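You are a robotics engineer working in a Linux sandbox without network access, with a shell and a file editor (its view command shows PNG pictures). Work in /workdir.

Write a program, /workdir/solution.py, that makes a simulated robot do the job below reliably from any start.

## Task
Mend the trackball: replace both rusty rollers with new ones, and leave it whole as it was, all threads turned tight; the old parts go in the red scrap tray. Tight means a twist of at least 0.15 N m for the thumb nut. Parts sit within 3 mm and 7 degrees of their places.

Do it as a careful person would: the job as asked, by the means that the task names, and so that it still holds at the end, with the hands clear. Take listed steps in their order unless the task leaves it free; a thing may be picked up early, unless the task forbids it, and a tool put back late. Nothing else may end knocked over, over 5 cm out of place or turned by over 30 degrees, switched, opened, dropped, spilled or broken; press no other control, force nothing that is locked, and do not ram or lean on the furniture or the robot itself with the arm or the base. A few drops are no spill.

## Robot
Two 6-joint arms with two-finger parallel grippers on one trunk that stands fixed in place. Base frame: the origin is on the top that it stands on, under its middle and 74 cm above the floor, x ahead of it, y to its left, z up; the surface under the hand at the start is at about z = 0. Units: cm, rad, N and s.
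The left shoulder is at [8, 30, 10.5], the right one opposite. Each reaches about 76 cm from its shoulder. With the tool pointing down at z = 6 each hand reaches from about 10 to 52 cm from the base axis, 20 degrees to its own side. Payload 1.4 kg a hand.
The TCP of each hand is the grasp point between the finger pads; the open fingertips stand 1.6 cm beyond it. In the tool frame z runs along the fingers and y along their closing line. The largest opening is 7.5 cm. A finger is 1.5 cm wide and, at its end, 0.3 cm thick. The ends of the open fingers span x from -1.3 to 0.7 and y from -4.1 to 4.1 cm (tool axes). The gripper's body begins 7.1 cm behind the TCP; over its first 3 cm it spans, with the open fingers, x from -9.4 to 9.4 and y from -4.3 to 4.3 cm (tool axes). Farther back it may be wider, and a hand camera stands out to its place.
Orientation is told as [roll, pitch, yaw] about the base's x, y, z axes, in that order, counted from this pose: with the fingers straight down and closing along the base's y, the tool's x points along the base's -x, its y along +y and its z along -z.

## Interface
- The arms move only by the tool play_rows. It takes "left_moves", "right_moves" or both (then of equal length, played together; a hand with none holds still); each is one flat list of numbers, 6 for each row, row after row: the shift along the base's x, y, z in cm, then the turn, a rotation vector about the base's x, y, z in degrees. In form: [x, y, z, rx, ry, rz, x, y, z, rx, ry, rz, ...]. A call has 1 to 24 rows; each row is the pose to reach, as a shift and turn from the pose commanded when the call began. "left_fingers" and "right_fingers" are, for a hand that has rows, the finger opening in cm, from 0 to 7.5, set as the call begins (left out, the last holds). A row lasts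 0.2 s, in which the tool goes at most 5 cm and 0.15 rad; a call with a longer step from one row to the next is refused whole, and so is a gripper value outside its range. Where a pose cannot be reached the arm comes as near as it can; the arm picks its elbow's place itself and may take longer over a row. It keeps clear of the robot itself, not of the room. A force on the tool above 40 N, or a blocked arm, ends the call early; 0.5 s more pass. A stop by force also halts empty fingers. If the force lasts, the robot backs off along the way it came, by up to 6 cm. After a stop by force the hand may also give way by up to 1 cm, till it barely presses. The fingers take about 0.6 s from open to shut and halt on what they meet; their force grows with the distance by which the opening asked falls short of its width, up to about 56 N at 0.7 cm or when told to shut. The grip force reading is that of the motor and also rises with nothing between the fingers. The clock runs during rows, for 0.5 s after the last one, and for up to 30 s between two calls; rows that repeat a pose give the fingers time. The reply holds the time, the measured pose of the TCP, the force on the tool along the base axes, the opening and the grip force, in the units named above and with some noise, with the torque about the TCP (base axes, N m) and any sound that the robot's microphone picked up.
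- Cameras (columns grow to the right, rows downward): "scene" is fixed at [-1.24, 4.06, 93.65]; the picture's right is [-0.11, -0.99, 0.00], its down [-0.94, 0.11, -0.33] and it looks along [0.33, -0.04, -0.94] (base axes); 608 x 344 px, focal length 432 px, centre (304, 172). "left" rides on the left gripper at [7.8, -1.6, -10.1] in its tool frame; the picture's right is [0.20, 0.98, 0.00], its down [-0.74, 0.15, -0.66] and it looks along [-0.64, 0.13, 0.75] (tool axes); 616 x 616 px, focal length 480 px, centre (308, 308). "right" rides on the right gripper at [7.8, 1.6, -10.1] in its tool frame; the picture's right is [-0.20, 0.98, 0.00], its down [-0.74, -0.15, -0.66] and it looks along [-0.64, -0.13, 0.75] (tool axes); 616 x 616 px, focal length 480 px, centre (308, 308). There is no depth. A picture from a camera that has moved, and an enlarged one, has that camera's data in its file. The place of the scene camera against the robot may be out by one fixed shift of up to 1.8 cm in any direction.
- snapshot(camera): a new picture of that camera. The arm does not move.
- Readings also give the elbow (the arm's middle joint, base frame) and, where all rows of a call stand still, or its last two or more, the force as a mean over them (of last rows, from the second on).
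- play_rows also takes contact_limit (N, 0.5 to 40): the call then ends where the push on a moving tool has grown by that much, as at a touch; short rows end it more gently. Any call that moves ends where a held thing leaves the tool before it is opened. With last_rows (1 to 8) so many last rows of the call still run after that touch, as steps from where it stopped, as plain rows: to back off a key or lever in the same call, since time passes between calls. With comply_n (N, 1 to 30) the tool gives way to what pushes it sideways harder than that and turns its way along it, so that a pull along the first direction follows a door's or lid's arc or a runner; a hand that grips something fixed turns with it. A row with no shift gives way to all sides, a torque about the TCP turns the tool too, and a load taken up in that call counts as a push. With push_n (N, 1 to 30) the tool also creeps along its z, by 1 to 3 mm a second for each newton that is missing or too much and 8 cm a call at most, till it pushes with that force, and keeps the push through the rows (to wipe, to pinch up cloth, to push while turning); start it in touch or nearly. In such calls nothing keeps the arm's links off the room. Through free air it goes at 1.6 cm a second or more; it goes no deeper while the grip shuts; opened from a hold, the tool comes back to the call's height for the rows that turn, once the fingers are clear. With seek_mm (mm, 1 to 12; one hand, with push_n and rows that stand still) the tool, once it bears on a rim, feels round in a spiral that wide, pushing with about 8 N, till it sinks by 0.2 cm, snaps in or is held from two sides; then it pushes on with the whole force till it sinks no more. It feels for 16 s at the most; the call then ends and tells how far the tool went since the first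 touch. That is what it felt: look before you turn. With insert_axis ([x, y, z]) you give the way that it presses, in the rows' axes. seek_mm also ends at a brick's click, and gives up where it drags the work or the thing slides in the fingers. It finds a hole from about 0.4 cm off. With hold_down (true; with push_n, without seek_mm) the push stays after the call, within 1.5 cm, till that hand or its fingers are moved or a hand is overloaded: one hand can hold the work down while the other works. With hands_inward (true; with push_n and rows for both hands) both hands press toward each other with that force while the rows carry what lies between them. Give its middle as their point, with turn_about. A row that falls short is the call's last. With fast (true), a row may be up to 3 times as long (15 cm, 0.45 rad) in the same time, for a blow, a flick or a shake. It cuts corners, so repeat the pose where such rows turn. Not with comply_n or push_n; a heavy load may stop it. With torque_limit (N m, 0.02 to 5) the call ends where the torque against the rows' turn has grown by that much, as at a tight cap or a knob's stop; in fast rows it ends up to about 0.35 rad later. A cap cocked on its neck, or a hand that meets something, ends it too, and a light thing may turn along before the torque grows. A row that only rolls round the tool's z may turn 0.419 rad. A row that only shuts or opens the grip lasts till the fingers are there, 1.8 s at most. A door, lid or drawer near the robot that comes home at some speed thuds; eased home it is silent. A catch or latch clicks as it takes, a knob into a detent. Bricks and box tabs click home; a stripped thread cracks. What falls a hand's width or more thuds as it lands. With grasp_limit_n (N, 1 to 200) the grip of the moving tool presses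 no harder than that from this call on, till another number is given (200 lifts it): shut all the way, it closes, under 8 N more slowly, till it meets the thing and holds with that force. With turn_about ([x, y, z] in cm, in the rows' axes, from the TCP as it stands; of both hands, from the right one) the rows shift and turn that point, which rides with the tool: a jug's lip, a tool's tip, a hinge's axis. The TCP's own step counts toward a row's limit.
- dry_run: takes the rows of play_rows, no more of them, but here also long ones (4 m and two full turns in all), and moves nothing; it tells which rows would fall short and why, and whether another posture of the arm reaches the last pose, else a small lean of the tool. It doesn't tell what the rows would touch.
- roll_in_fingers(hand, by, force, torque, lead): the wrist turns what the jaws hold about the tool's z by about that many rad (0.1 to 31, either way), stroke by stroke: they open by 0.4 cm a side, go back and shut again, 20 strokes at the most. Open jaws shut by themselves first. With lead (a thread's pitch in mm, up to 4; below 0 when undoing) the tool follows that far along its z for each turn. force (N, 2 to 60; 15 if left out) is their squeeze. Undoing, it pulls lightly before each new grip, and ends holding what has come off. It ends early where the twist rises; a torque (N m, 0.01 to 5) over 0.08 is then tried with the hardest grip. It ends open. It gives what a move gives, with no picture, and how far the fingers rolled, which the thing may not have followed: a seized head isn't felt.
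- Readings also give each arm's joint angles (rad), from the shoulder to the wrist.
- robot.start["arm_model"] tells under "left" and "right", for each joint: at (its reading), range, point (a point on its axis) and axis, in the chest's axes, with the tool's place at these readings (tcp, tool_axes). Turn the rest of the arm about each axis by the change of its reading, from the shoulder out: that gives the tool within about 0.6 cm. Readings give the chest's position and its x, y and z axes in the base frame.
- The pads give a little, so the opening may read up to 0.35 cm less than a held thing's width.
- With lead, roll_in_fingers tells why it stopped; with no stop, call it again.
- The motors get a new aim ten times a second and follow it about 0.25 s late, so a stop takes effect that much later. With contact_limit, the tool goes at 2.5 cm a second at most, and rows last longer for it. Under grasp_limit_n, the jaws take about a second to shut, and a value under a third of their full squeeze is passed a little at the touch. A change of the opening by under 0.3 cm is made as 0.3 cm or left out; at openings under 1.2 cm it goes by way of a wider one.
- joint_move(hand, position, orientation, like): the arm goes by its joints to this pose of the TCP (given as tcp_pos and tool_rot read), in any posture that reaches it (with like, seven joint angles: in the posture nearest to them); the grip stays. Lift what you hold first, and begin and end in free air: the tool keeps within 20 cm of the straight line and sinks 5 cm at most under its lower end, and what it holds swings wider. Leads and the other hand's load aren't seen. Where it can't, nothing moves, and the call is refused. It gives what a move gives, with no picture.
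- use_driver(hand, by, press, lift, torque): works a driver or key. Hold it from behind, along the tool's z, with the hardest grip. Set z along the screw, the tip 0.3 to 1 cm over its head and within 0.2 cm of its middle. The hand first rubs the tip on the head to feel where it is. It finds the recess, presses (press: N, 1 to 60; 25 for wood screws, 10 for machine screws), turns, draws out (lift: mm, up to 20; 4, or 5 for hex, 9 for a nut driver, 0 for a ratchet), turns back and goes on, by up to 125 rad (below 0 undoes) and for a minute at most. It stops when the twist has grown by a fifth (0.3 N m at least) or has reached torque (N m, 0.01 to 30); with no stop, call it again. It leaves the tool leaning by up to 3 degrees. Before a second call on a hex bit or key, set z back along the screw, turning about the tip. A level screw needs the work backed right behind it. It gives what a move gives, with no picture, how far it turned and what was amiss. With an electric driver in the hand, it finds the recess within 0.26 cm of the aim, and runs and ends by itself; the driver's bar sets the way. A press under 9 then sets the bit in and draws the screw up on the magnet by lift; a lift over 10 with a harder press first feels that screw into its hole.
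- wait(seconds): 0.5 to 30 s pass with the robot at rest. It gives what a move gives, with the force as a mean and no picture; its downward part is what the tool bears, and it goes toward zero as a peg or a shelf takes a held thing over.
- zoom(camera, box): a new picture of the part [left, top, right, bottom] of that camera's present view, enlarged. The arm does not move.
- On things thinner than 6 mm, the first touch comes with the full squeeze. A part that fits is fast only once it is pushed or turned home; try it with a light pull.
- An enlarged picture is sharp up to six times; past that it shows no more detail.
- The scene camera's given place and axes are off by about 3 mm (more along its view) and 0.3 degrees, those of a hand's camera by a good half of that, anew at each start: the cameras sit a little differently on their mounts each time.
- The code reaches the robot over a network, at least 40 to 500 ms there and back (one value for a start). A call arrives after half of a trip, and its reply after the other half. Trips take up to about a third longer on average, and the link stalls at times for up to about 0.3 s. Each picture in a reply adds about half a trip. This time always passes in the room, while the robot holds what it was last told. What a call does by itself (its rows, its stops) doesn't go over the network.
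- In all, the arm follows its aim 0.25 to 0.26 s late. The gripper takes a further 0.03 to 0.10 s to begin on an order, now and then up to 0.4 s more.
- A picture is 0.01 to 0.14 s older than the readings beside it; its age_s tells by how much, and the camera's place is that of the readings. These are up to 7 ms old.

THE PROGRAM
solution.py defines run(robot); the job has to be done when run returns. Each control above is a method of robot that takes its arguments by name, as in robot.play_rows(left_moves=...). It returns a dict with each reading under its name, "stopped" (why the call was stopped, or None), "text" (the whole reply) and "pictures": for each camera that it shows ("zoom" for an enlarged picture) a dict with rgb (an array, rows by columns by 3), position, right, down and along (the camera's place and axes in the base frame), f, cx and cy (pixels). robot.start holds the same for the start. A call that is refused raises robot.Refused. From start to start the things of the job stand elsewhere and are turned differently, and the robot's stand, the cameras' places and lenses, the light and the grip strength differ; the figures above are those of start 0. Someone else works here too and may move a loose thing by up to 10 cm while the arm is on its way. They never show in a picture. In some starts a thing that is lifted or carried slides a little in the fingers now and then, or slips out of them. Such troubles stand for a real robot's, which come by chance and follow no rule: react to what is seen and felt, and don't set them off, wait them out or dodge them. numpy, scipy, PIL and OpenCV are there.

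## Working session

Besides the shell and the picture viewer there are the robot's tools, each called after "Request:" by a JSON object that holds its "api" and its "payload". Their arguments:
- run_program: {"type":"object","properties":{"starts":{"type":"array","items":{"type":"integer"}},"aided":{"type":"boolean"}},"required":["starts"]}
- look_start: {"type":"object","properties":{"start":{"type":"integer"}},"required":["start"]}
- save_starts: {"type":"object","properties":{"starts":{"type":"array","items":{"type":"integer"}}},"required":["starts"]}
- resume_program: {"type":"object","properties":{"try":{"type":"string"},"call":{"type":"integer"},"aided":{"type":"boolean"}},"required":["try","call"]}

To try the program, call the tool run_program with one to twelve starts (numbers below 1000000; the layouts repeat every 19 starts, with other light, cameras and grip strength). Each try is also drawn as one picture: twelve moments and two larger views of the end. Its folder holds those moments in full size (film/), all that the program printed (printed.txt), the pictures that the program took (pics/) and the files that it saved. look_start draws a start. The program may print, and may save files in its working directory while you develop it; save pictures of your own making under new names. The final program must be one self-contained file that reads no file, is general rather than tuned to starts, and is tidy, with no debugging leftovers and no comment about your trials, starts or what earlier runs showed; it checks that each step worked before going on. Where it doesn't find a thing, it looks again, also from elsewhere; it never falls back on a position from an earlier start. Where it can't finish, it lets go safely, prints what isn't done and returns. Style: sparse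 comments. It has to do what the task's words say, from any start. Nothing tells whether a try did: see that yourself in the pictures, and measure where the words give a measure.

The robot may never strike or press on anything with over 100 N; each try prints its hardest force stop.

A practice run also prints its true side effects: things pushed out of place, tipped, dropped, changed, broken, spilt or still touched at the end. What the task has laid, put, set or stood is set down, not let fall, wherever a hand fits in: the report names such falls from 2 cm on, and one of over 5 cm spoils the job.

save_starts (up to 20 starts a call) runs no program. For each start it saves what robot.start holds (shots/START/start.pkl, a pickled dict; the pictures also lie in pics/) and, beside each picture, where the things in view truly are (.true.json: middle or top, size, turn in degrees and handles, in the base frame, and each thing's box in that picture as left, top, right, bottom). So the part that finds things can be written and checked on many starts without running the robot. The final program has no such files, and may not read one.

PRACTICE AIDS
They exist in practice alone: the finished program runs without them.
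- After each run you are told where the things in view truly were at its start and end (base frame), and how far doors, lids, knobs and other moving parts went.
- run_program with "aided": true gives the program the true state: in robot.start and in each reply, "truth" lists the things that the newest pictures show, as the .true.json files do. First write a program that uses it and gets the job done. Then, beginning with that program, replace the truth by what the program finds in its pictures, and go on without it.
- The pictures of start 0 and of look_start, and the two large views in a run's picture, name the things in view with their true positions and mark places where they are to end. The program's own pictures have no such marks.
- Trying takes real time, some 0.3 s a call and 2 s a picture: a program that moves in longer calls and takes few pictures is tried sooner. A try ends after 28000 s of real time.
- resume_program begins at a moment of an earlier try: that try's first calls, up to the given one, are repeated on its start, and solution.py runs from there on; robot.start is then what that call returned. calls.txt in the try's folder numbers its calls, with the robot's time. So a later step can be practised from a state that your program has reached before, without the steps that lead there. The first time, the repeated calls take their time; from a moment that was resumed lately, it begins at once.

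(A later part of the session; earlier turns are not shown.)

```bash
cd /workdir && ls && wc -l src/*.py harness.py && cat build.sh && cat src/a_geom.py src/b_models.py
```

```text
__pycache__
build.sh
dv.py
ed.py
exp.py
harness.py
job.py
lg.py
mont.py
obs_tiles.pkl
old
pics
runs
shots
show.py
solution.py
src
start0
sv.py
t1.py
t2.py
t3.py
t4.py
t5.py
t6.py
v
  214 src/a_geom.py
  155 src/b_models.py
  263 src/c_view.py
  276 src/d_arm.py
  265 src/e_bench.py
  369 src/f_job.py
  141 harness.py
 1683 total
#!/bin/bash
cd /workdir; cat src/*.py > job.py
import cv2
import numpy as np
from scipy.optimize import least_squares
from scipy.spatial.transform import Rotation

inv, norm, rad = np.linalg.inv, np.linalg.norm, np.radians
X, Y, Z = np.eye(3)
DOWN = np.diag([-1.0, 1.0, -1.0])
HERE = np.eye(4)
HANDS = ("left", "right")


class Mishap(Exception):
    """A step went wrong; it may be tried again."""


# ---------------------------------------------------------------- geometry

def turn(w):
    return cv2.Rodrigues(np.asarray(w, float))[0]


def rotvec(R):
    return Rotation.from_matrix(R[:3, :3]).as_rotvec()


def frame(p=(0, 0, 0), R=np.eye(3)):
    M = np.eye(4)
    M[:3, :3], M[:3, 3] = R, p
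    return M


def flat(x, y, z=0.0, yaw=0.0):
    return frame((x, y, z), turn(Z * yaw))


def spun(axis, degrees):
    return frame(R=turn(axis * rad(degrees)))


def apply(M, P):
    return np.asarray(P, float) @ M[:3, :3].T + M[:3, 3]


def nudge(M, d):
    """M shifted by d[:3] and turned by d[3:] about its own origin, in the outer axes."""
    return frame(M[:3, 3] + d[:3], turn(d[3:]) @ M[:3, :3])


def raised(M, height):
    return frame(M[:3, 3] + Z * height, M[:3, :3])


def gap(A, B):
    return np.r_[A[:3, 3] - B[:3, 3], rotvec(A[:3, :3] @ B[:3, :3].T)]


def unit(v):
    return v / (norm(v, axis=-1, keepdims=True) + 1e-12)


def heading(v):
    return np.arctan2(v[1], v[0])


def wrap(a, period=2 * np.pi):
    return (a + period / 2) % period - period / 2


# ---------------------------------------------------------------- shapes

def segment(a, b, step):
    a, b = np.asarray(a, float), np.asarray(b, float)
    n = max(2, int(norm(b - a) / step))
    return np.c_[a + np.outer((np.arange(n) + 0.5) / n, b - a), np.tile(unit(b - a), (n, 1))]


def circle(centre, radius, axis, step):
    u = unit(np.cross(axis, np.eye(3)[np.argmin(np.abs(axis))]))
    v = np.cross(axis, u)
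    a = np.linspace(0, 2 * np.pi, max(16, int(2 * np.pi * radius / step)), endpoint=False)[:, None]
    return np.c_[centre + radius * (np.cos(a) * u + np.sin(a) * v), np.cos(a) * v - np.sin(a) * u]


def rectangle(x, y, z, step, corner=0.0):
    return np.vstack([segment((corner - x, s * y, z), (x - corner, s * y, z), step) for s in (-1, 1)]
                     + [segment((s * x, corner - y, z), (s * x, y - corner, z), step) for s in (-1, 1)])


class Solid:
    """A box, cylinder or sphere along the axes: `curved` lists the axes across which it is round."""

    def __init__(self, centre, half, curved=(), step=None):
        self.centre, self.half = np.array(centre, float), np.array(half, float)
        self.curved, self.step = list(curved), step
        self.straight = [k for k in range(3) if k not in curved]

    def edges(self, eye):
        c, h, step = self.centre, self.half, self.step
        if not self.curved:
            out = []
            for k in range(3):
                along, u, v = np.roll(np.diag(h), -k, 0)
                out += [segment(c + i * u + j * v - along, c + i * u + j * v + along, step)
                        for i in (-1, 1) for j in (-1, 1)]
            return out
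        r = h[self.curved[0]]
        to_eye = eye - c
        to_eye[self.straight] = 0
        s = min(r / norm(to_eye), 1.0)
        middle, reach = c + unit(to_eye) * r * s, r * np.sqrt(1 - s * s)
        if not self.straight:
            return [circle(middle, reach, unit(to_eye), step)]
        axis = np.eye(3)[self.straight[0]]
        end, side = axis * h, np.cross(axis, unit(to_eye)) * reach
        return ([circle(c + i * end, r, axis, step) for i in (-1, 1)]
                + [segment(middle + i * side - end, middle + i * side + end, step) for i in (-1, 1)])

    def hides(self, eye, P):
        half = self.half - 0.012
        o, d = (eye - self.centre) / half, (P - eye) / half
        first, last = np.zeros(len(P)), np.ones(len(P))
        for k in self.straight:
            t = (np.array([[-1], [1]]) - o[k]) / np.where(d[:, k] == 0, 1e-12, d[:, k])
            first, last = np.maximum(first, t.min(0)), np.minimum(last, t.max(0))
        if self.curved:
            o, d = o[self.curved], d[:, self.curved]
            a, b = (d * d).sum(1) + 1e-12, d @ o
            root = np.sqrt(np.maximum(b * b - a * (o @ o - 1), 0))
            first, last = np.maximum(first, (-b - root) / a), np.minimum(last, (-b + root) / a)
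        return first < last

    def distance(self, P):
        d = np.abs(P - self.centre)
        out = (d - self.half)[:, self.straight]
        if self.curved:
            out = np.c_[out, norm(d[:, self.curved], axis=1) - self.half[self.curved[0]]]
        return norm(np.maximum(out, 0), axis=1) + np.minimum(out.max(1), 0)

    def skin(self):
        U = np.stack(np.meshgrid(*[np.linspace(-1, 1, 3 + int(1.4 * h)) for h in self.half]), -1).reshape(-1, 3)
        U = U[np.abs(U).max(1) == 1]
        U[:, self.curved] = unit(U[:, self.curved])
        return self.centre + U * self.half


def box(x, y, z, step=None):
    span = np.array([x, y, z], float)
    return Solid(span.mean(1), np.abs(span[:, 1] - span[:, 0]) / 2, (), step)


def peg(x, y, z, radius, step=None):
    return Solid((x, y, np.mean(z)), (radius, radius, (z[1] - z[0]) / 2), (0, 1), step)


def rod(x, radius, step=None):
    return Solid((np.mean(x), 0, 0), ((x[1] - x[0]) / 2, radius, radius), (1, 2), step)


def walls(x, y, z, thick):
    return ([box((-x, x), (s * y, s * (y - thick)), z) for s in (-1, 1)]
            + [box((s * x, s * (x - thick)), (-y, y), z) for s in (-1, 1)])


class Shape:
    """Solids (those with a step show their edges) and further edges, as points with tangents."""

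    def __init__(self, solids, lines=()):
        self.solids, self.lines = list(solids), list(lines)
        self.skin = np.vstack([np.zeros((0, 3))] + [s.skin() for s in self.solids])
        P = np.vstack([self.skin] + [E[:, :3] for E in self.lines])
        self.bounds = box(*zip(P.min(0) - 0.1, P.max(0) + 0.1))

    def hides(self, eye, P):
        hidden = self.bounds.hides(eye, P)
        if hidden.any():
            Q = P[hidden]
            hidden[hidden] = np.any([np.zeros(len(Q), bool)] + [s.hides(eye, Q) for s in self.solids], axis=0)
        return hidden

    def edges(self, eye):
        E = np.vstack(self.lines + [e for s in self.solids if s.step for e in s.edges(eye)])
        return E[~self.hides(eye, E[:, :3])]

    def distance(self, P):
        d = self.bounds.distance(P)
        near = d < 3
        if near.any():
            d[near] = np.min([s.distance(P[near]) for s in self.solids], axis=0)
        return d


class Group:
    """Shapes, each with its pose."""

    def __init__(self, items):
        self.items = [(shape, M, inv(M)) for shape, M in items]

    def hides(self, eye, P):
        hidden = np.zeros(len(P), bool)
        for shape, _, back in self.items:
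            hidden |= shape.hides(apply(back, eye), apply(back, P))
        return hidden

    def edges(self, eye):
        out = []
        for shape, M, back in self.items:
            E = shape.edges(apply(back, eye))
            out.append(np.c_[apply(M, E[:, :3]), E[:, 3:] @ M[:3, :3].T])
        E = np.vstack(out)
        return E[~self.hides(eye, E[:, :3])]

    def distance(self, P):
        return np.min([shape.distance(apply(back, P)) for shape, _, back in self.items], axis=0)


# ---------------------------------------------------------------- the hand

TIP = 1.48


def pointing(yaw, lean=0.0, towards=None):
    """Fingers down with the camera facing along yaw, then their tips leant towards a heading."""
    towards = yaw if towards is None else towards
    return turn(lean * np.array([np.sin(towards), -np.cos(towards), 0])) @ turn(Z * yaw) @ DOWN


def facing(M):
    return heading(M[:3, 1]) - np.pi / 2


def finger_points(width, side):
    """Corners of one finger: along its outer edge on the camera's side, then along its pad's far edge."""
    P = np.array([(0.66, 0.267, 1.38), (0.685, 0.708, -1.21), (0.675, 1.644, -3.42),
                  (-0.89, -0.039, 1.18), (-4.36, 0.134, -2.92), (0.5, -0.039, TIP), (-0.65, -0.039, TIP),
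                  (0.664, 0.02, TIP), (0.664, 0.15, TIP)])
    return (P + (0, width / 2, 0)) * (1, side, 1)


def fingers(width):
    return Shape([], [segment(P[a], P[b], step) for P in (finger_points(width, s) for s in (-1, 1))
                      for a, b, step in ((0, 1, 0.2), (1, 2, 0.2), (3, 4, 0.2), (5, 6, 0.18), (7, 8, 0.04))])


def hand_points(*widths):
    P = [(x, y, z) for x in (-9.4, -4.7, 0, 4.7, 9.4) for y in (-4.5, 0, 4.5) for z in (-7.1, -12)]
    for z in (TIP, 1.1, 0.6, 0, -0.7, -1.5, -2.4, -3.4, -5):
        far, thick = max(-0.65 - 0.84 * (TIP - z), -5.5), np.interp(z, (-5, -3.4, -1.2, TIP), (2.3, 1.65, 0.7, 0.27))
        for x in np.linspace(far, 0.68, 5):
            P += [(x, s * (w / 2 + np.interp(x, (far, 0), (0.25, thick))), z) for s in (-1, 1) for w in widths]
    return np.array(P)


HAND = Shape([box((-9.4, 9.4), (-5, 5), (-26, -7)), box((-5.5, 1), (-5.5, 5.5), (-7, TIP))])


# ---------------------------------------------------------------- the parts, in the trackball's frame

BOARD_Z, FLOOR_Z, LID_Z, HALF, TRAY_FLOOR = 1.4, 2.0, 6.3, 6.4, 0.3
BOARD_HALF = np.array([15.0, 37.0])
STUDS = [flat(-5, 5, LID_Z), flat(5, -5, LID_Z)]
SEATS = [flat(3.35, 0, 3.6, np.pi / 2), flat(0, 3.35, 3.6)]
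BALL_SEAT, BALL_REST = flat(0, 0, 4.92), flat(9, 14, 4.66)
THREAD, LEAD = 0.56, 0.1 / (2 * np.pi)


def bearings(foot):
    solids = []
    for s, stop in ((1, -0.12), (-1, -0.5)):
        x = (1.2 * s, 1.7 * s)
        solids += [box(x, (-1.08, 1.08), (-foot, -0.82), 0.3), box((1.77 * s, 2.06 * s), (-0.6, 0.6), (-foot, stop), 0.3)]
        solids += [box(x, (0.85 * t, 1.08 * t), (-0.82, -0.17), 0.3) for t in (-1, 1)]
    return Shape(solids)


BOARD = Shape([box((-15, 15), (-37, 37), (0, BOARD_Z), 0.8)])
BLOCKS = Shape([box(*((6.43 * s, 7.55 * s), (-1.79, 1.79))[::k], (BOARD_Z, 2.37), 0.4) for s in (-1, 1) for k in (-1, 1)])
RING = Shape([peg(9, 14, (BOARD_Z, 2.22), 1.89, 0.3)], [circle((9, 14, 2.22), 1.49, Z, 0.3)])
BASE = Shape(walls(HALF, HALF, (BOARD_Z, 4), 0.4)
             + [peg(*M[:2, 3], z, r, 0.2) for M in STUDS for z, r in (((FLOOR_Z, 5.97), 0.67), ((5.97, 6.83), 0.29))],
             [rectangle(h, h, z, 0.35) for h, z in ((HALF, 4), (6, 4), (6, FLOOR_Z), (HALF, BOARD_Z))])
CRADLES = [(bearings(1.8), flat(x, y, 3.2, np.pi / 2)) for x, y in ((-2.5, -19), (-10, -19), (-1.5, 32.5), (-9, 32.5))]
AROUND = [(shape, HERE) for shape in (BOARD, BLOCKS, RING)] + CRADLES
INSIDE = [(bearings(1.6), M) for M in SEATS]
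IDLER = (Shape([rod((-0.75, 0.75), 0.7)]), flat(-2.37, -2.37, 3.6, -np.pi / 4))
LEAFLET = (Shape([box((0, 1), (-25, 25), (0, 33))]), frame((15, 0, 0), turn(Y * 0.61)))
TRUNK = Shape([peg(0, 0, (0, 70), 4.5)] + [box((-4, 11), (20 * s, 40 * s), (0, 2)) for s in (-1, 1)]
              + [peg(6, 30 * s, (0, 14), 6) for s in (-1, 1)])


def ground(P):
    return np.where(np.all(np.abs(np.asarray(P)[..., :2]) < BOARD_HALF, -1), BOARD_Z, 0.0)


class Part:
    """A kind of thing: how it looks, how it lies, and how it may be held.

    paints: points of each colour; the first colour, at `key`, is what a search starts from.
    holds: (cost, the tool's pose on it); spins: turns that leave it the same; loose: axes it is seen to turn about.
    rise: how far it is lifted straight up; stops: heights at which it is lined up on its way into a seat.
    """

    def __init__(self, name, shape, paints, key, rest, yaws, loose, grain,
                 holds=(), spins=(HERE,), width=0.0, opening=0.0, force=30, rise=2.5, seats=(), stops=()):
        self.name, self.shape, self.key, self.rest, self.grain = name, shape, np.array(key, float), rest, grain
        self.paints = {colour: np.array(P, float)[:, :3] for colour, P in paints.items()}
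        self.yaws, self.loose, self.spins = rad(np.array(yaws, float)), np.array(loose, float), spins
        self.holds = [(cost, inv(M)) for cost, M in holds]
        self.width, self.opening, self.force, self.rise = width, opening, force, rise
        self.seats, self.stops = seats, stops

    def lying(self, x, y, yaw=0.0, z=None):
        return flat(x, y, ground((x, y)) if z is None else z, yaw) @ self.rest

    def off(self, pose, place):
        """How far a pose lies from a place, and by what angle that can be seen."""
        turned = [np.arccos(np.clip(pose[:3, k] @ place[:3, k], -1, 1)) for k in range(3) if np.delete(self.loose, k).all()]
        return norm(pose[:3, 3] - place[:3, 3]), max(turned, default=0.0)

    def slack(self, pose, shift, turns, axes=np.eye(3)):
        """Likely errors along and about the given axes, less the turns that can't be seen."""
        seen = pose[:3, :3] @ np.diag(self.loose) @ pose[:3, :3].T
        out = np.zeros((6, 6))
        out[:3, :3], out[3:, 3:] = axes * shift, seen @ (axes * turns)
        return out


def grip_at(point, pitch, yaw=0, pad=(0, 0, 0)):
    return frame(point, pointing(rad(yaw), rad(pitch))) @ frame(-np.array(pad))


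def roller(name, colour):
    shape = Shape([rod((-1.2, 1.2), 0.7, 0.15), rod((1.2, 1.7), 0.8, 0.15), rod((-1.7, -1.2), 0.8, 0.15),
                   rod((-2.9, -1.7), 0.3, 0.15), rod((-3.1, -2.9), 1.3, 0.15)])
    paints = {"black": np.vstack([circle(X * x, 0.62, X, 1) for x in (-3.1, -2.9)]),
              colour: np.vstack([circle(X * x, 0.7, X, 1) for x in (-0.9, -0.5, 0.5, 0.9)])}
    holds = [(abs(pitch - 10) / 15 + yaw / 180, grip_at((0, 0, 0), pitch, yaw, (-0.25, 0, TIP - 0.6)))
             for yaw in (0, 180) for pitch in (10, 5, 15, 0, 20, 26, -8)]
    return Part(name, shape, paints, (-3, 0, 0), frame((0, 0, 0.98), turn(Y * 0.107)), range(0, 360, 15), (0, 1, 1), 0.4,
                holds, [spun(X, a) for a in range(-32, 33, 4)], width=1.32, opening=2.8,
                seats=SEATS, stops=(1.0, 0.5, 0.2))


NEW, RUSTY = roller("new roller", "grey"), roller("rusty roller", "orange")
NUT = Part("thumb nut", Shape([peg(0, 0, (0, 1.18), 1.235, 0.15)], [circle((0, 0, 1.18), 0.3, Z, 0.15)]),
           {"black": circle((0, 0, 1.18), 0.8, Z, 1)}, (0, 0, 1.1), HERE, [0], (1, 1, 0), 0.3,
           [(pitch / 15, grip_at((0, 0, 1.75), pitch)) for pitch in range(0, 22, 3)],
           [spun(Z, a) for a in range(0, 360, 15)], width=2.27, opening=3.7, seats=STUDS, stops=(0.7, 0.25))
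BALL = Part("ball", Shape([Solid((0, 0, 0), [2.86] * 3, (0, 1, 2), 0.25)]),
            {"orange": np.vstack([circle(Z * z, r, Z, 1) for z, r in ((2.7, 0.95), (2.05, 2.0))])},
            (0, 0, 0), flat(0, 0, 2.86), [0], (0, 0, 0), 0.6,
            [(pitch / 15, grip_at((0, 0, 0), pitch, 0, (-0.1, 0, TIP - 0.52 + 0.008 * pitch))) for pitch in range(0, 25, 4)],
            [spun(Z, a) for a in range(0, 360, 15)], width=5.62, opening=7.0, rise=3.5,
            seats=(BALL_SEAT, BALL_REST), stops=(0.9,))
COVER = Part("cover", Shape([box((-HALF, HALF), (-HALF, HALF), (4, LID_Z), 0.35)]
                            + [box((-0.8 * s, 3.15 * s), (4.25 * s, 5.15 * s), (LID_Z, 7.3), 0.25) for s in (-1, 1)],
                            [circle((0, 0, LID_Z), 2.75, Z, 0.3)] + [circle(M[:3, 3], 0.37, Z, 0.15) for M in STUDS]),
             {"pale": circle((0, 0, LID_Z), 3.7, Z, 1)}, (0, 3.6, LID_Z), flat(0, 0, -4), range(0, 180, 10), (1, 1, 1), 0.8,
             [(abs(pitch - 6) / 15, grip_at((x * s, 4.7 * s, 7.98), pitch, yaw + 90 - 90 * s))
              for s in (1, -1) for x, yaw in ((0.2, 0), (1.0, 180)) for pitch in range(0, 25, 3)],
             width=0.9, opening=2.4, force=200, rise=5.0, seats=(HERE,), stops=(3.2, 1.4, 1.1, 0.6))
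TRAY = Part("scrap tray", Shape(walls(7.3, 4.85, (0, 2.48), 0.15),
                                [rectangle(x, y, z, 0.3, 0.9) for x, y, z in ((7.5, 5, 2.48), (7.23, 4.74, 2.48), (7.3, 4.85, 0))]),
            {"red": rectangle(6, 3.7, 2.5, 1.5)}, (0, 0, 1.5), HERE, range(0, 180, 10), (1, 1, 1), 0.8)
WHOLE = Part("trackball", Group(AROUND + [(BASE, HERE), (COVER.shape, HERE), (BALL.shape, BALL_SEAT)]
                                + [(NUT.shape, M) for M in STUDS]),
             {"orange": apply(BALL_SEAT, BALL.paints["orange"]), "grey": COVER.paints["pale"],
              "black": np.vstack([apply(M, NUT.paints["black"]) for M in STUDS])},
             (0, 0, 7), HERE, range(0, 360, 5), (1, 1, 1), 0.6)
```

```bash
cd /workdir && cat src/c_view.py
```

```text
# ---------------------------------------------------------------- fitting shapes to pictures

def sample(image, uv):
    uv = np.asarray(uv, np.float32)
    return cv2.remap(image, uv[..., 0], uv[..., 1], cv2.INTER_LINEAR, borderMode=cv2.BORDER_REPLICATE)


class View:
    """A picture, its camera's pose, and the part of it that the fingers leave free."""

    def __init__(self, picture):
        self.rgb, self.f = picture["rgb"], picture["f"]
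        self.middle = np.array([picture["cx"], picture["cy"]]) - 0.5
        u, _, v = np.linalg.svd(np.c_[picture["right"], picture["down"], picture["along"]])
        self.pose = frame(picture["position"], u @ v)
        self.size = np.array(self.rgb.shape[1::-1])
        self.free = np.ones(self.rgb.shape[:2], np.uint8)
        self.screens, self.maps, self.masks = Group([]), {}, {}
        self.tone = cv2.GaussianBlur(np.sqrt(self.rgb.astype(np.float32) + 6), (0, 0), 0.9)

    def pixels(self, Q):
        return Q[..., :2] / np.maximum(Q[..., 2:], 0.5) * self.f + self.middle

    def project(self, P):
        return self.pixels(apply(inv(self.pose), P))

    def on_plane(self, uv, z):
        uv = np.asarray(uv, float)
        ray = np.concatenate([(uv - self.middle) / self.f, np.ones_like(uv[..., :1])], -1) @ self.pose[:3, :3].T
        return self.pose[:3, 3] + ray * ((z - self.pose[2, 3]) / np.minimum(ray[..., 2:], -1e-3))

    def shows(self, uv, margin=3):
        inside = np.all((uv >= margin) & (uv < self.size - 1 - margin), -1)
        i = np.clip(np.rint(uv), 0, self.size - 1).astype(int)
        return inside & (self.free[i[..., 1], i[..., 0]] > 0)

    def sees(self, P):
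        seen = self.shows(self.project(P))
        seen[seen] = ~self.screens.hides(self.pose[:3, 3], P[seen])
        return seen

    def block(self, points, margin=7):
        hull = cv2.convexHull(np.rint(self.project(points)).astype(np.int32))
        cv2.fillConvexPoly(self.free, hull, 0)
        cv2.polylines(self.free, [hull], True, 0, margin)

    def edges(self, shape, M):
        """The shape's edge points that can be seen when it stands at M, in its own frame."""
        E = shape.edges(apply(inv(M), self.pose[:3, 3]))
        return E[self.sees(apply(M, E[:, :3]))]

    def mask(self, colour):
        """Where the picture has a colour; tint and brightness are judged against the blue board."""
        if not self.masks:
            r, g, b = np.moveaxis(2 * np.log(self.tone), 2, 0)
            r, b = r - g, b - g
            blue = (r < -0.06) & (r > -0.33) & (b > 0.01) & (b < 0.28) & (g > 4.2) & (self.free > 0)
            uv = np.argwhere(blue[::4, ::4])[:, ::-1] * 4
            u, v = uv[ground(self.on_plane(uv, BOARD_Z)) > 0].T
            r0, b0, g0 = (np.median(c[v, u]) for c in (r, b, g)) if len(u) > 300 else (-0.17, 0.11, np.percentile(g, 70))
            plain = (np.abs(r) < 0.36) & (np.abs(b) < 0.36)
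            self.masks = {"black": (np.abs(r - 0.2) < 0.56) & (np.abs(b) < 0.3) & (cv2.erode(g, np.ones((3, 3))) < g0 - 0.6),
                          "grey": plain & (g > g0 - 1.1),
                          "pale": plain & (r - b > r0 - b0 + 0.17) & (g > g0 - 0.9),
                          "orange": (r > 0.36) & (b < -0.22 * r - 0.15), "red": (r > 0.6) & (b > -0.22 * r - 0.1),
                          "bare": (np.hypot(r - r0, b - b0) < 0.11) & (g > g0 - 1.0) | (r < -0.4)}
        return self.masks[colour]

    def share(self, colour, P, unseen=0.5):
        """The share of the points (last but one axis) that show in a colour."""
        uv = self.project(P)
        i = np.clip(np.rint(uv), 0, self.size - 1).astype(int)
        return np.where(self.shows(uv), self.mask(colour)[i[..., 1], i[..., 0]], unseen).mean(-1)

    def normals(self, E, M):
        uv = self.project(apply(M, E[:, :3]))
        t = unit(self.project(apply(M, E[:, :3] + 0.01 * E[:, 3:6])) - uv)
        return uv, t[:, ::-1] * (1, -1)

    def edge_maps(self, spread):
        """Edge strength from 0 to 1 for each of 12 directions, spread over so many pixels."""
        if not self.maps:
            gx, gy = (cv2.Sobel(self.tone, cv2.CV_32F, *k, scale=1 / 8) for k in ((1, 0), (0, 1)))
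            xx, xy, yy = (gx * gx).sum(2), (gx * gy).sum(2), (gy * gy).sum(2)
            self.maps[0] = []
            for a in np.arange(12) * np.pi / 12:
                c, s = np.float32(np.cos(a)), np.float32(np.sin(a))
                across = np.maximum(c * c * xx + 2 * c * s * xy + s * s * yy, 0)
                e = np.maximum(np.sqrt(across) - 2 * np.sqrt(np.maximum(xx + yy - across, 0)) - 0.04, 0)
                self.maps[0].append(e / (e + 0.2) * self.free)
        if spread not in self.maps:
            disc = cv2.getStructuringElement(cv2.MORPH_RECT, (2 * (spread // 2) + 1,) * 2)
            self.maps[spread] = np.array([cv2.blur(cv2.dilate(m, disc), disc.shape) for m in self.maps[0]])
        return self.maps[spread]

    def scores(self, E, poses, spread):
        """How well the edge points E lie on the picture's edges, for each of many poses."""
        C = inv(self.pose) @ poses
        Q = E[:, :3] @ C[:, :3, :3].transpose(0, 2, 1) + C[:, None, :3, 3]
        uv = self.pixels(Q)
        t = self.pixels(Q + 0.01 * E[:, 3:6] @ C[:, :3, :3].transpose(0, 2, 1)) - uv
        way = np.rint(np.arctan2(-t[..., 0], t[..., 1]) * 12 / np.pi).astype(int) % 12
        i = np.clip(np.rint(uv), 0, self.size - 1).astype(int)
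        return np.where(self.shows(uv), self.edge_maps(spread)[way, i[..., 1], i[..., 0]], 0.15).mean(1)

    def offsets(self, uv, n, reach):
        """For each point, how far along n the best edge lies, and its strength from 0 to 1."""
        d = np.arange(-reach - 1, reach + 1.01, 0.5)
        line = uv[:, None] + n[:, None] * d[:, None]
        t = (n[:, ::-1] * (1, -1))[:, None]
        colour = sum(sample(self.tone, line + k * t) for k in (-1.5, 0, 1.5)) / 3
        g = norm(colour[:, 2:] - colour[:, :-2], axis=2)
        mid, d = g[:, 1:-1], d[2:-2]
        peak = (mid >= g[:, :-2]) & (mid > g[:, 2:])
        strength = np.maximum(mid - 0.05, 0) / (mid + 0.15) * peak
        k = np.argmax(strength * np.exp(-0.5 * (d / (0.7 * reach)) ** 2), 1)
        rows = np.arange(len(uv))
        a, b, c = g[rows, k], g[rows, k + 1], g[rows, k + 2]
        return d[k] + 0.25 * np.clip((a - c) / np.minimum(a - 2 * b + c, -1e-6), -1, 1), strength[rows, k]


class Fit:
    """A shape's pose near a guess. The columns of `slack` are its likely errors: shifts and turns."""

    def __init__(self, views, shape, guess, slack):
        self.views, self.shape, self.guess = views, shape, guess
        self.slack = np.diag(slack) if np.ndim(slack) == 1 else slack
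        self.u, self.quality = np.zeros(self.slack.shape[1]), 0.0

    @property
    def pose(self):
        return nudge(self.guess, self.slack @ self.u)

    def poses(self, U):
        D = U @ self.slack.T
        out = np.tile(self.guess, (len(U), 1, 1))
        out[:, :3, :3] = Rotation.from_rotvec(D[:, 3:]).as_matrix() @ self.guess[:3, :3]
        out[:, :3, 3] += D[:, :3]
        return out

    def rows(self, view, E):
        """Pixels and normals of the edge points, and how they move along these with each column."""
        uv, n = view.normals(E, self.pose)
        moved = self.poses(self.u + 1e-3 * np.eye(len(self.u)))
        return uv, n, np.array([((view.project(apply(M, E[:, :3])) - uv) * n).sum(1) for M in moved]).T * 1e3

    def search(self, tries=4):
        """Annealed random search, then a fine fit from several of its best ends."""
        rng, count, size = np.random.default_rng(0), 1500, len(self.u)
        edges = [view.edges(self.shape, self.guess) for view in self.views]
        edges = [(v, E[::len(E) // 150 + 1]) for v, E in zip(self.views, edges) if len(E) > 8]
        if not edges:
            return self.refine()
        J = np.vstack([self.rows(v, E)[2] for v, E in edges])
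        H = J.T @ J / len(J)
        U = rng.standard_normal((2 * count, size))
        U[0] = 0
        for spread in [s for s in (24, 16, 12, 8, 6) if s < 1.2 * np.sqrt(np.trace(H))] + [4, 2]:
            step = np.linalg.cholesky(inv(H * size / (0.6 * spread) ** 2 + 4 * np.eye(size)))
            for _ in range(2):
                score = np.mean([v.scores(E, self.poses(U), spread) for v, E in edges], 0) - 0.003 * (U * U).sum(1)
                best = self.distinct(U[np.argsort(-score)[:300]], H, 0.4 * spread, 40)
                U = np.vstack([best, np.repeat(best, count // len(best), 0)])
                U[len(best):] += rng.standard_normal((len(U) - len(best), size)) @ step.T
        ends = []
        for self.u in list(self.distinct(best, H, 3.0, tries)) + [np.zeros(size)]:
            self.refine((4, 3, 2))
            ends.append((self.quality - 0.003 * self.u @ self.u, self.u))
        self.u = max(ends, key=lambda e: e[0])[1]
        return self.refine((2, 2))

    @staticmethod
    def distinct(U, H, apart, count):
        kept = []
        while len(U) and len(kept) < count:
            kept.append(U[0])
            U = U[np.einsum("ij,jk,ik->i", U - U[0], H, U - U[0]) > apart ** 2]
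        return np.array(kept)

    def refine(self, reaches=(8, 6, 4, 3, 2, 2)):
        self.quality, self.count, self.covariance = 0.0, 0, self.slack @ self.slack.T
        for reach in reaches:
            J, d, w = [], [], []
            for view in self.views:
                E = view.edges(self.shape, self.pose)
                if len(E):
                    uv, n, moves = self.rows(view, E)
                    offset, strength = view.offsets(uv, n, reach)
                    J.append(moves), d.append(offset), w.append(strength)
            if sum(map(len, d)) < 10:
                self.quality = 0.0
                break
            J, d, w = np.vstack(J), np.concatenate(d), np.concatenate(w)
            du = np.zeros(len(self.u))
            for width in (reach, 0.6 * reach, 0.4 * reach, 0.4 * reach):
                # neighbouring points err together, so each counts for little
                k = 0.2 * w / (1 + ((d - J @ du) / width) ** 2) ** 2
                A = J.T @ (J * k[:, None]) + np.eye(len(du))
                du = np.linalg.solve(A, J.T @ (k * d) - self.u)
            self.u = self.u + du
            self.quality, self.count = np.mean(w * np.exp(-0.5 * ((d - J @ du) / 1.2) ** 2)), len(d)
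            self.covariance = self.slack @ inv(A) @ self.slack.T
        return self


def painted(view, part, pose):
    """How well the worst of a part's colours agrees with the view."""
    shares = []
    for colour, P in part.paints.items():
        P = apply(pose, P[~part.shape.hides(apply(inv(pose), view.pose[:3, 3]), P)])
        P = P[view.sees(P)]
        if len(P) > 2:
            shares.append(view.share(colour, P))
    return min(shares, default=0.0)


def match(view, part, guess, slack, least=0.4, wide=True):
    """A fit of the part near a guess, if its edges and colours agree with the view."""
    fit = Fit([view], part.shape, guess, slack)
    fit = fit.search() if wide else fit.refine((5, 4, 3, 2, 2))
    fit.share = fit.count / len(part.shape.edges(apply(inv(fit.pose), view.pose[:3, 3])))
    if fit.quality > least and fit.share > 0.25 and painted(view, part, fit.pose) > 0.6:
        return fit


def hunches(view, part, height, allowed, most=5):
    """Likely poses of a part anywhere in a view, the best first."""
    eye, uv = view.pose[:3, 3], np.argwhere((view.mask(next(iter(part.paints))) & (view.free > 0))[::2, ::2])[:, ::-1] * 2
    lift = apply(part.rest, part.key)[2]
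    P = view.on_plane(uv, lift + BOARD_Z)
    P = view.on_plane(uv, lift + height(P)[:, None])
    P = P[allowed(P)]
    P = P[np.unique(np.rint(P[:, :2] / part.grain), axis=0, return_index=True)[1]]
    blocks, found = np.unique(P[:, :2] // max(8, norm(eye) / 5), axis=0, return_inverse=True)[1].ravel(), []
    for Q in (P[blocks == k] for k in np.unique(blocks)):
        spread = int(np.clip(0.6 * part.grain * view.f / norm(Q[0] - eye) + 1, 1, 8)) * 2
        for yaw in part.yaws:
            poses = np.tile(flat(0, 0, 0, yaw) @ part.rest, (len(Q), 1, 1))
            poses[:, :3, 3] = Q - poses[0, :3, :3] @ part.key
            own = apply(inv(poses.mean(0)), eye)
            colour = np.ones(len(Q))
            for name, points in part.paints.items():
                points = points[~part.shape.hides(own, points)]
                if len(points):
                    colour *= view.share(name, points @ poses[0, :3, :3].T + poses[:, None, :3, 3])
            if colour.max() > 0.4:
                E, poses, colour = part.shape.edges(own), poses[colour > 0.4], colour[colour > 0.4]
                score = view.scores(E[::len(E) // 90 + 1], poses, spread) * np.sqrt(colour)
                found += [(score[k], poses[k]) for k in np.argsort(-score)[:2] if score[k] > 0.25]
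    kept = []
    for _, M in sorted(found, key=lambda f: -f[0]):
        if len(kept) < most and all(norm(gap(M, N) * (1, 1, 1, 3, 3, 3)) > 4 * part.grain for N in kept):
            kept.append(M)
    return kept


def detect(view, part, height, allowed):
    """Fits of the part anywhere in a view."""
    fits = [match(view, part, M, part.slack(M, (0.6, 0.6, 0.6), np.array([0.4, 0.4, 0.35]) / (1 + 5 * part.grain)))
            for M in hunches(view, part, height, allowed)]
    return [fit for fit in fits if fit]
```

```bash
cd /workdir && cat src/d_arm.py
```

```text
# ---------------------------------------------------------------- arms

JOINTS = [0, 1, 3, 4, 5, 6]
FRICTION = np.array([4.0, 10.0, 6.0, 4.5, 5.0, 4.5]) * 1e-3
PLAY = np.array([2.0, 4.0, 3.0, 3.0, 3.0, 3.0]) * 1e-3


def read_tool(reply, hand):
    return frame(reply[hand + "_tcp_pos"], Rotation.from_euler("xyz", reply[hand + "_tool_rot"]).as_matrix() @ DOWN)


def lever(r):
    """Turns a shift and turn about one point into those about a point r from it."""
    A = np.eye(6)
    A[:3, 3:] = np.cross(np.eye(3), r).T
    return A


def blend(a, b, step=0.12):
    n = int(np.abs((b - a) * (1.4, 1.4, 1.2, 1, 1, 0.9)).max() / step) + 1
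    return [a + (b - a) * (k + 1) / n for k in range(n)]


def root(covariance):
    value, axes = np.linalg.eigh(covariance)
    return axes * np.sqrt(np.maximum(value, 1e-12))


class Arm:
    """One arm, commanded in the trackball's frame. A filter learns from pictures how its readings err."""

    def __init__(self, robot, hand):
        self.robot, self.hand, self.reply = robot, hand, robot.start
        model, chest = robot.start["arm_model"][hand], robot.start
        body = frame(chest["chest position"], np.array(chest["chest axes"]).T)
        self.zero, self.range = np.array(model["at"])[JOINTS], np.array(model["range"])[JOINTS]
        self.points = apply(body, model["point"])[JOINTS]
        self.axes = unit(np.array(model["axis"])[JOINTS] @ body[:3, :3].T)
        self.home = body @ frame(model["tcp"], Rotation.from_matrix(np.array(model["tool_axes"]).T).as_matrix())
        self.q = self.invert(read_tool(robot.start, hand), self.zero, self.read)
        self.aim, self.way = self.q.copy(), np.zeros(6)
        self.lag = np.array([-FRICTION, FRICTION])
        self.stated_mount = inv(read_tool(robot.start, hand)) @ View(robot.start["pictures"][hand]).pose
        self.mount, self.base, self.calibrated = self.stated_mount, np.eye(4), False
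        # errors: lasting joint offsets, passing ones, the stand's place, the camera's mount, the case's play
        self.error = np.zeros(27)
        self.doubt = np.diag(np.r_[0.025, 0.025, 0.03, 0.04, 0.05, 0.05, PLAY,
                                   1.0, 1.0, 0.2, 0.003, 0.003, 0.01, [0.06] * 3, [0.003] * 3, 0.04, 0.04, 0.004] ** 2)
        self.parked = self.above(frame((25, 33 * np.sign(self.points[0, 1]), 10), pointing(0)), 5)

    @property
    def width(self):
        return self.reply[self.hand + "_width"]

    @property
    def shoulder(self):
        return apply(nudge(self.base, self.error[12:18]), self.points[0])

    def read(self, q):
        """The tool's pose as the motors tell it, and its Jacobian."""
        M, axes, points = np.eye(4), [], []
        for axis, point, angle in zip(self.axes, self.points, q - self.zero):
            axes.append(M[:3, :3] @ axis), points.append(apply(M, point))
            R = turn(axis * angle)
            M = M @ frame(point - R @ point, R)
        M = M @ self.home
        return M, np.vstack([np.cross(axes, M[:3, 3] - points).T, np.transpose(axes)])

    def true(self, q):
        M, J = self.read(q + self.error[:6] + self.error[6:12])
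        B = nudge(self.base, self.error[12:18])
        return B @ M, np.vstack([B[:3, :3] @ J[:3], B[:3, :3] @ J[3:]])

    @property
    def tool(self):
        return self.true(self.q)[0]

    @property
    def lens(self):
        return nudge(self.mount, self.error[18:24])

    @staticmethod
    def invert(goal, q, model):
        weight = np.array([1, 1, 1, 20, 20, 20])
        for _ in range(30):
            M, J = model(q)
            e, J = gap(goal, M) * weight, J * weight[:, None]
            if norm(e) < 2e-3:
                return q
            step = np.linalg.solve(J.T @ J + 0.3 * np.eye(6), J.T @ e)
            q = q + step * min(1, 0.4 / np.abs(step).max())
        return None

    def solve(self, goal, margin=0.025):
        """Joint angles that bring the tool to the goal, or None."""
        B = inv(nudge(self.base, self.error[12:18])) @ goal
        out = heading(B[:3, 3] - self.points[0])
        q = self.zero.copy()
        q[0] += out * self.axes[0, 2]
        q[5] += wrap(heading(B[:3, 1]) - np.pi / 2 - out) * self.axes[5, 2]
        q = self.invert(goal, q, self.true)
        if q is not None and np.all((q > self.range[:, 0] + margin) & (q < self.range[:, 1] - margin)):
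            return q

    def outward(self, point):
        return heading(np.asarray(point[:2]) - self.shoulder[:2])

    def upright(self, point, yaw, least=0, most=40, margin=0.04):
        """The tool's pose at a point, leant outward no more than the wrist needs, or None."""
        for lean in range(least, most + 1, 2):
            M = frame(point, pointing(yaw, rad(lean), self.outward(point)))
            if self.solve(M, margin) is not None:
                return M

    def note(self, reply):
        self.reply = reply
        self.moved_to(self.invert(read_tool(reply, self.hand), self.aim, self.read))
        return reply

    def moved_to(self, q):
        keep = np.ones(27)
        keep[6:12] = np.exp(-norm((q - self.q) * (1, 1, 1, 1, 1, 0.3)) / 0.25)
        self.error *= keep
        self.doubt *= np.outer(keep, keep)
        self.doubt[6:12, 6:12] += np.diag(PLAY ** 2 * (1 - keep[6:12] ** 2))
        self.q = q

    def send(self, aims, opening=None, **options):
        """Plays joint aims as rows, split where a step is too long."""
        poses, last, stride = [], self.aim, 3 if options.get("fast") else 1
        for aim in aims:
            d = gap(self.read(aim)[0], self.read(last)[0])
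            n = int(max(norm(d[:3]) / 4.8, norm(d[3:]) / 0.147) / stride) + 1
            poses += [last + (aim - last) * (k + 1) / n for k in range(n)]
            last = aim
        if opening is not None:
            options[self.hand + "_fingers"] = float(np.clip(opening, 0, 7.5))
        for k in range(0, len(poses), 24):
            origin = self.read(self.aim)[0]
            rows = np.array([gap(self.read(q)[0], origin) for q in poses[k:k + 24]])
            rows[:, 3:] = np.degrees(rows[:, 3:])
            reply = self.robot.play_rows(**{self.hand + "_moves": rows.ravel().tolist()}, **options)
            self.aim = poses[k:k + 24][-1]
            self.note(reply)
            if reply["stopped"] or "out of reach" in reply["text"]:
                self.aim = self.q.copy()
                return False
        return True

    def follow(self, path, learn=True, **options):
        """Leads the joints along a path, with each aim ahead by what friction takes."""
        steps = np.diff([self.q] + list(path), axis=0)
        aims, way = [], np.zeros(6)
        for q, step in zip(path, steps):
            way = np.where(np.abs(step) > 3e-4, np.sign(step), way)
            aims.append(q + np.where(way > 0, self.lag[1], np.where(way < 0, self.lag[0], self.lag.mean(0))))
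        done = self.send(aims, **options)
        if done and learn:
            for j in np.flatnonzero(np.abs(steps.sum(0)) > 0.015):
                side = int(way[j] > 0)
                self.lag[side, j] += 0.3 * np.clip(self.aim[j] - self.q[j] - self.lag[side, j], -0.006, 0.006)
        self.way = np.where(way != 0, way, self.way)
        return done

    def line(self, goal, step=2.0):
        start = self.tool
        d = gap(goal, start)
        n = int(max(norm(d[:3]) / step, norm(d[3:]) / 0.13)) + 1
        path = [self.q]
        for k in range(n):
            path.append(self.invert(nudge(start, d * (k + 1) / n), path[-1], self.true))
            if path[-1] is None:
                raise Mishap("a place is out of the arm's reach")
        return [np.clip(q, self.range[:, 0] + 0.012, self.range[:, 1] - 0.012) for q in path[1:]]

    def slide(self, goal, step=2.0, **options):
        return self.follow(self.line(goal, step), **options)

    def lifted(self, q, height):
        """The same posture with the tool at least so high, leant outward where the wrist needs it."""
        M = self.true(q)[0]
        higher = self.invert(raised(M, max(height - M[2, 3], 0)), q, self.true)
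        return np.clip(q if higher is None else higher, self.range[:, 0] + 0.02, self.range[:, 1] - 0.02)

    def above(self, goal, height):
        q = self.solve(goal, 0.0)
        if q is None:
            raise Mishap("a place is out of the arm's reach")
        return self.lifted(q, goal[2, 3] + height)

    def settle(self, goal, within=0.04, tries=5):
        """Trims the tool's place, mostly with the wrist, whose friction leaves the finest steps."""
        push = np.zeros(6)
        for _ in range(tries):
            M, J = self.true(self.q)
            e = gap(goal, M)
            if norm(e[:3] * (1, 1, 0.3)) < within and norm(e[3:]) < 0.02 or norm(e[:3]) > 0.8:
                break
            weight = np.array([1, 1, 0.3, 2, 2, 2])
            free = np.ones(6, bool)
            for _ in range(2):
                step = np.zeros(6)
                step[free] = np.linalg.lstsq(J[:, free] * weight[:, None], e * weight, rcond=None)[0]
                free &= np.abs(step) > (0.003, 0.005, 0.004, 0, 0, 0.005)
            way = np.sign(step) * (np.abs(step) > 8e-4)
            push = np.where(way == np.sign(push), push + 0.7 * step, 1e-6 * way)
            aim = self.q + step + push + np.where(way > 0, self.lag[1], np.where(way < 0, self.lag[0], self.lag.mean(0)))
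            self.send([np.clip(aim, self.range[:, 0] + 0.004, self.range[:, 1] - 0.004)])
        return gap(goal, self.tool)

    def grip(self, opening, force=200):
        self.send([self.q + self.lag.mean(0)] * 2, opening, grasp_limit_n=force)
        return self.width

    def look(self):
        view = View(self.robot.snapshot(camera=self.hand)["pictures"][self.hand])
        self.moved_to(self.invert(view.pose @ inv(self.stated_mount), self.q, self.read))
        view.pose = self.lens
        view.free[int(0.78 * view.size[1]):] = 0
        for side in (-1, 1):
            P = finger_points(self.width, side)
            heel = np.array([(0.7, 2.3, -5), (0.7, 0, -5), (-5.5, 0, -5), (0.7, 2.3, -7), (0.7, 0, -7), (-5.5, 0, -7)])
            heel = (heel + (0, self.width / 2, 0)) * (1, side, 1)
            view.block(P[[0, 1, 3, 4, 5, 6, 7, 8]])
            view.block(np.vstack([P[[1, 2, 4, 7]], heel]))
        view.pose = self.tool @ self.lens
        return view

    def find_mount(self, picture):
        """Measures where the camera sits, from the open fingers in its picture."""
        view = View(picture)
        view.pose = self.stated_mount
        fit = Fit([view], fingers(self.width), np.eye(4), np.r_[[0.2] * 3, [0.002] * 3]).search()
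        self.mount = inv(fit.pose) @ self.stated_mount
        return fit.quality

    def allow(self, shift, angle, play=False):
        """Allows that the board may have been pushed so far, or the case within its play on the board."""
        H = np.zeros((27, 3))
        H[[12, 13, 17, 24, 25, 26], [0, 1, 2] * 2] = np.outer((1, play), (shift, shift, angle)).ravel()
        H[12:14, 2] = np.cross(Z * angle, self.base[:3, 3])[:2]
        self.doubt += H @ H.T

    def sensitivity(self, on_board):
        """How landmarks seem to shift and turn about their origin with each of the errors."""
        M, J = self.true(self.q)
        eye = (M @ self.lens)[:3, 3]
        J = lever(-M[:3, 3]) @ J
        return np.c_[-J, -J, -lever(-self.base[:3, 3]), -lever(-eye) @ np.kron(np.eye(2), M[:3, :3]),
                     np.eye(6)[:, [0, 1, 5]] * on_board]

    def sight(self, view, shape, on_board, least=0.35):
        """Fits landmarks in the view and corrects the arm and the view by them. None if they aren't seen."""
        H, guess = self.sensitivity(on_board), flat(*self.error[24:26], 0, self.error[26]) if on_board else HERE
        expected = H @ self.doubt @ H.T
        loose = expected + np.diag(np.r_[[0.05] * 3, [0.002] * 3] ** 2)
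        fit = Fit([view], shape, guess, root(loose))
        if len(view.edges(shape, guess)) < 40:
            return None
        if norm(loose[:3, :3]) < 0.3 ** 2:
            fit.refine()
        if fit.quality < 0.5:
            fit = Fit([view], shape, guess, root(2 * loose)).search()
        if fit.quality < least or fit.count < 40:
            return None
        prior = inv(fit.slack @ fit.slack.T)
        learnt = inv(fit.covariance) - prior
        noise = inv(learnt + 1e-3 * prior)
        seen = noise @ inv(fit.covariance) @ gap(fit.pose, guess)
        gain = self.doubt @ H.T @ inv(expected + noise)
        self.error += gain @ seen
        self.doubt = (np.eye(27) - gain @ H) @ self.doubt
        view.pose = self.tool @ self.lens
        return fit
```

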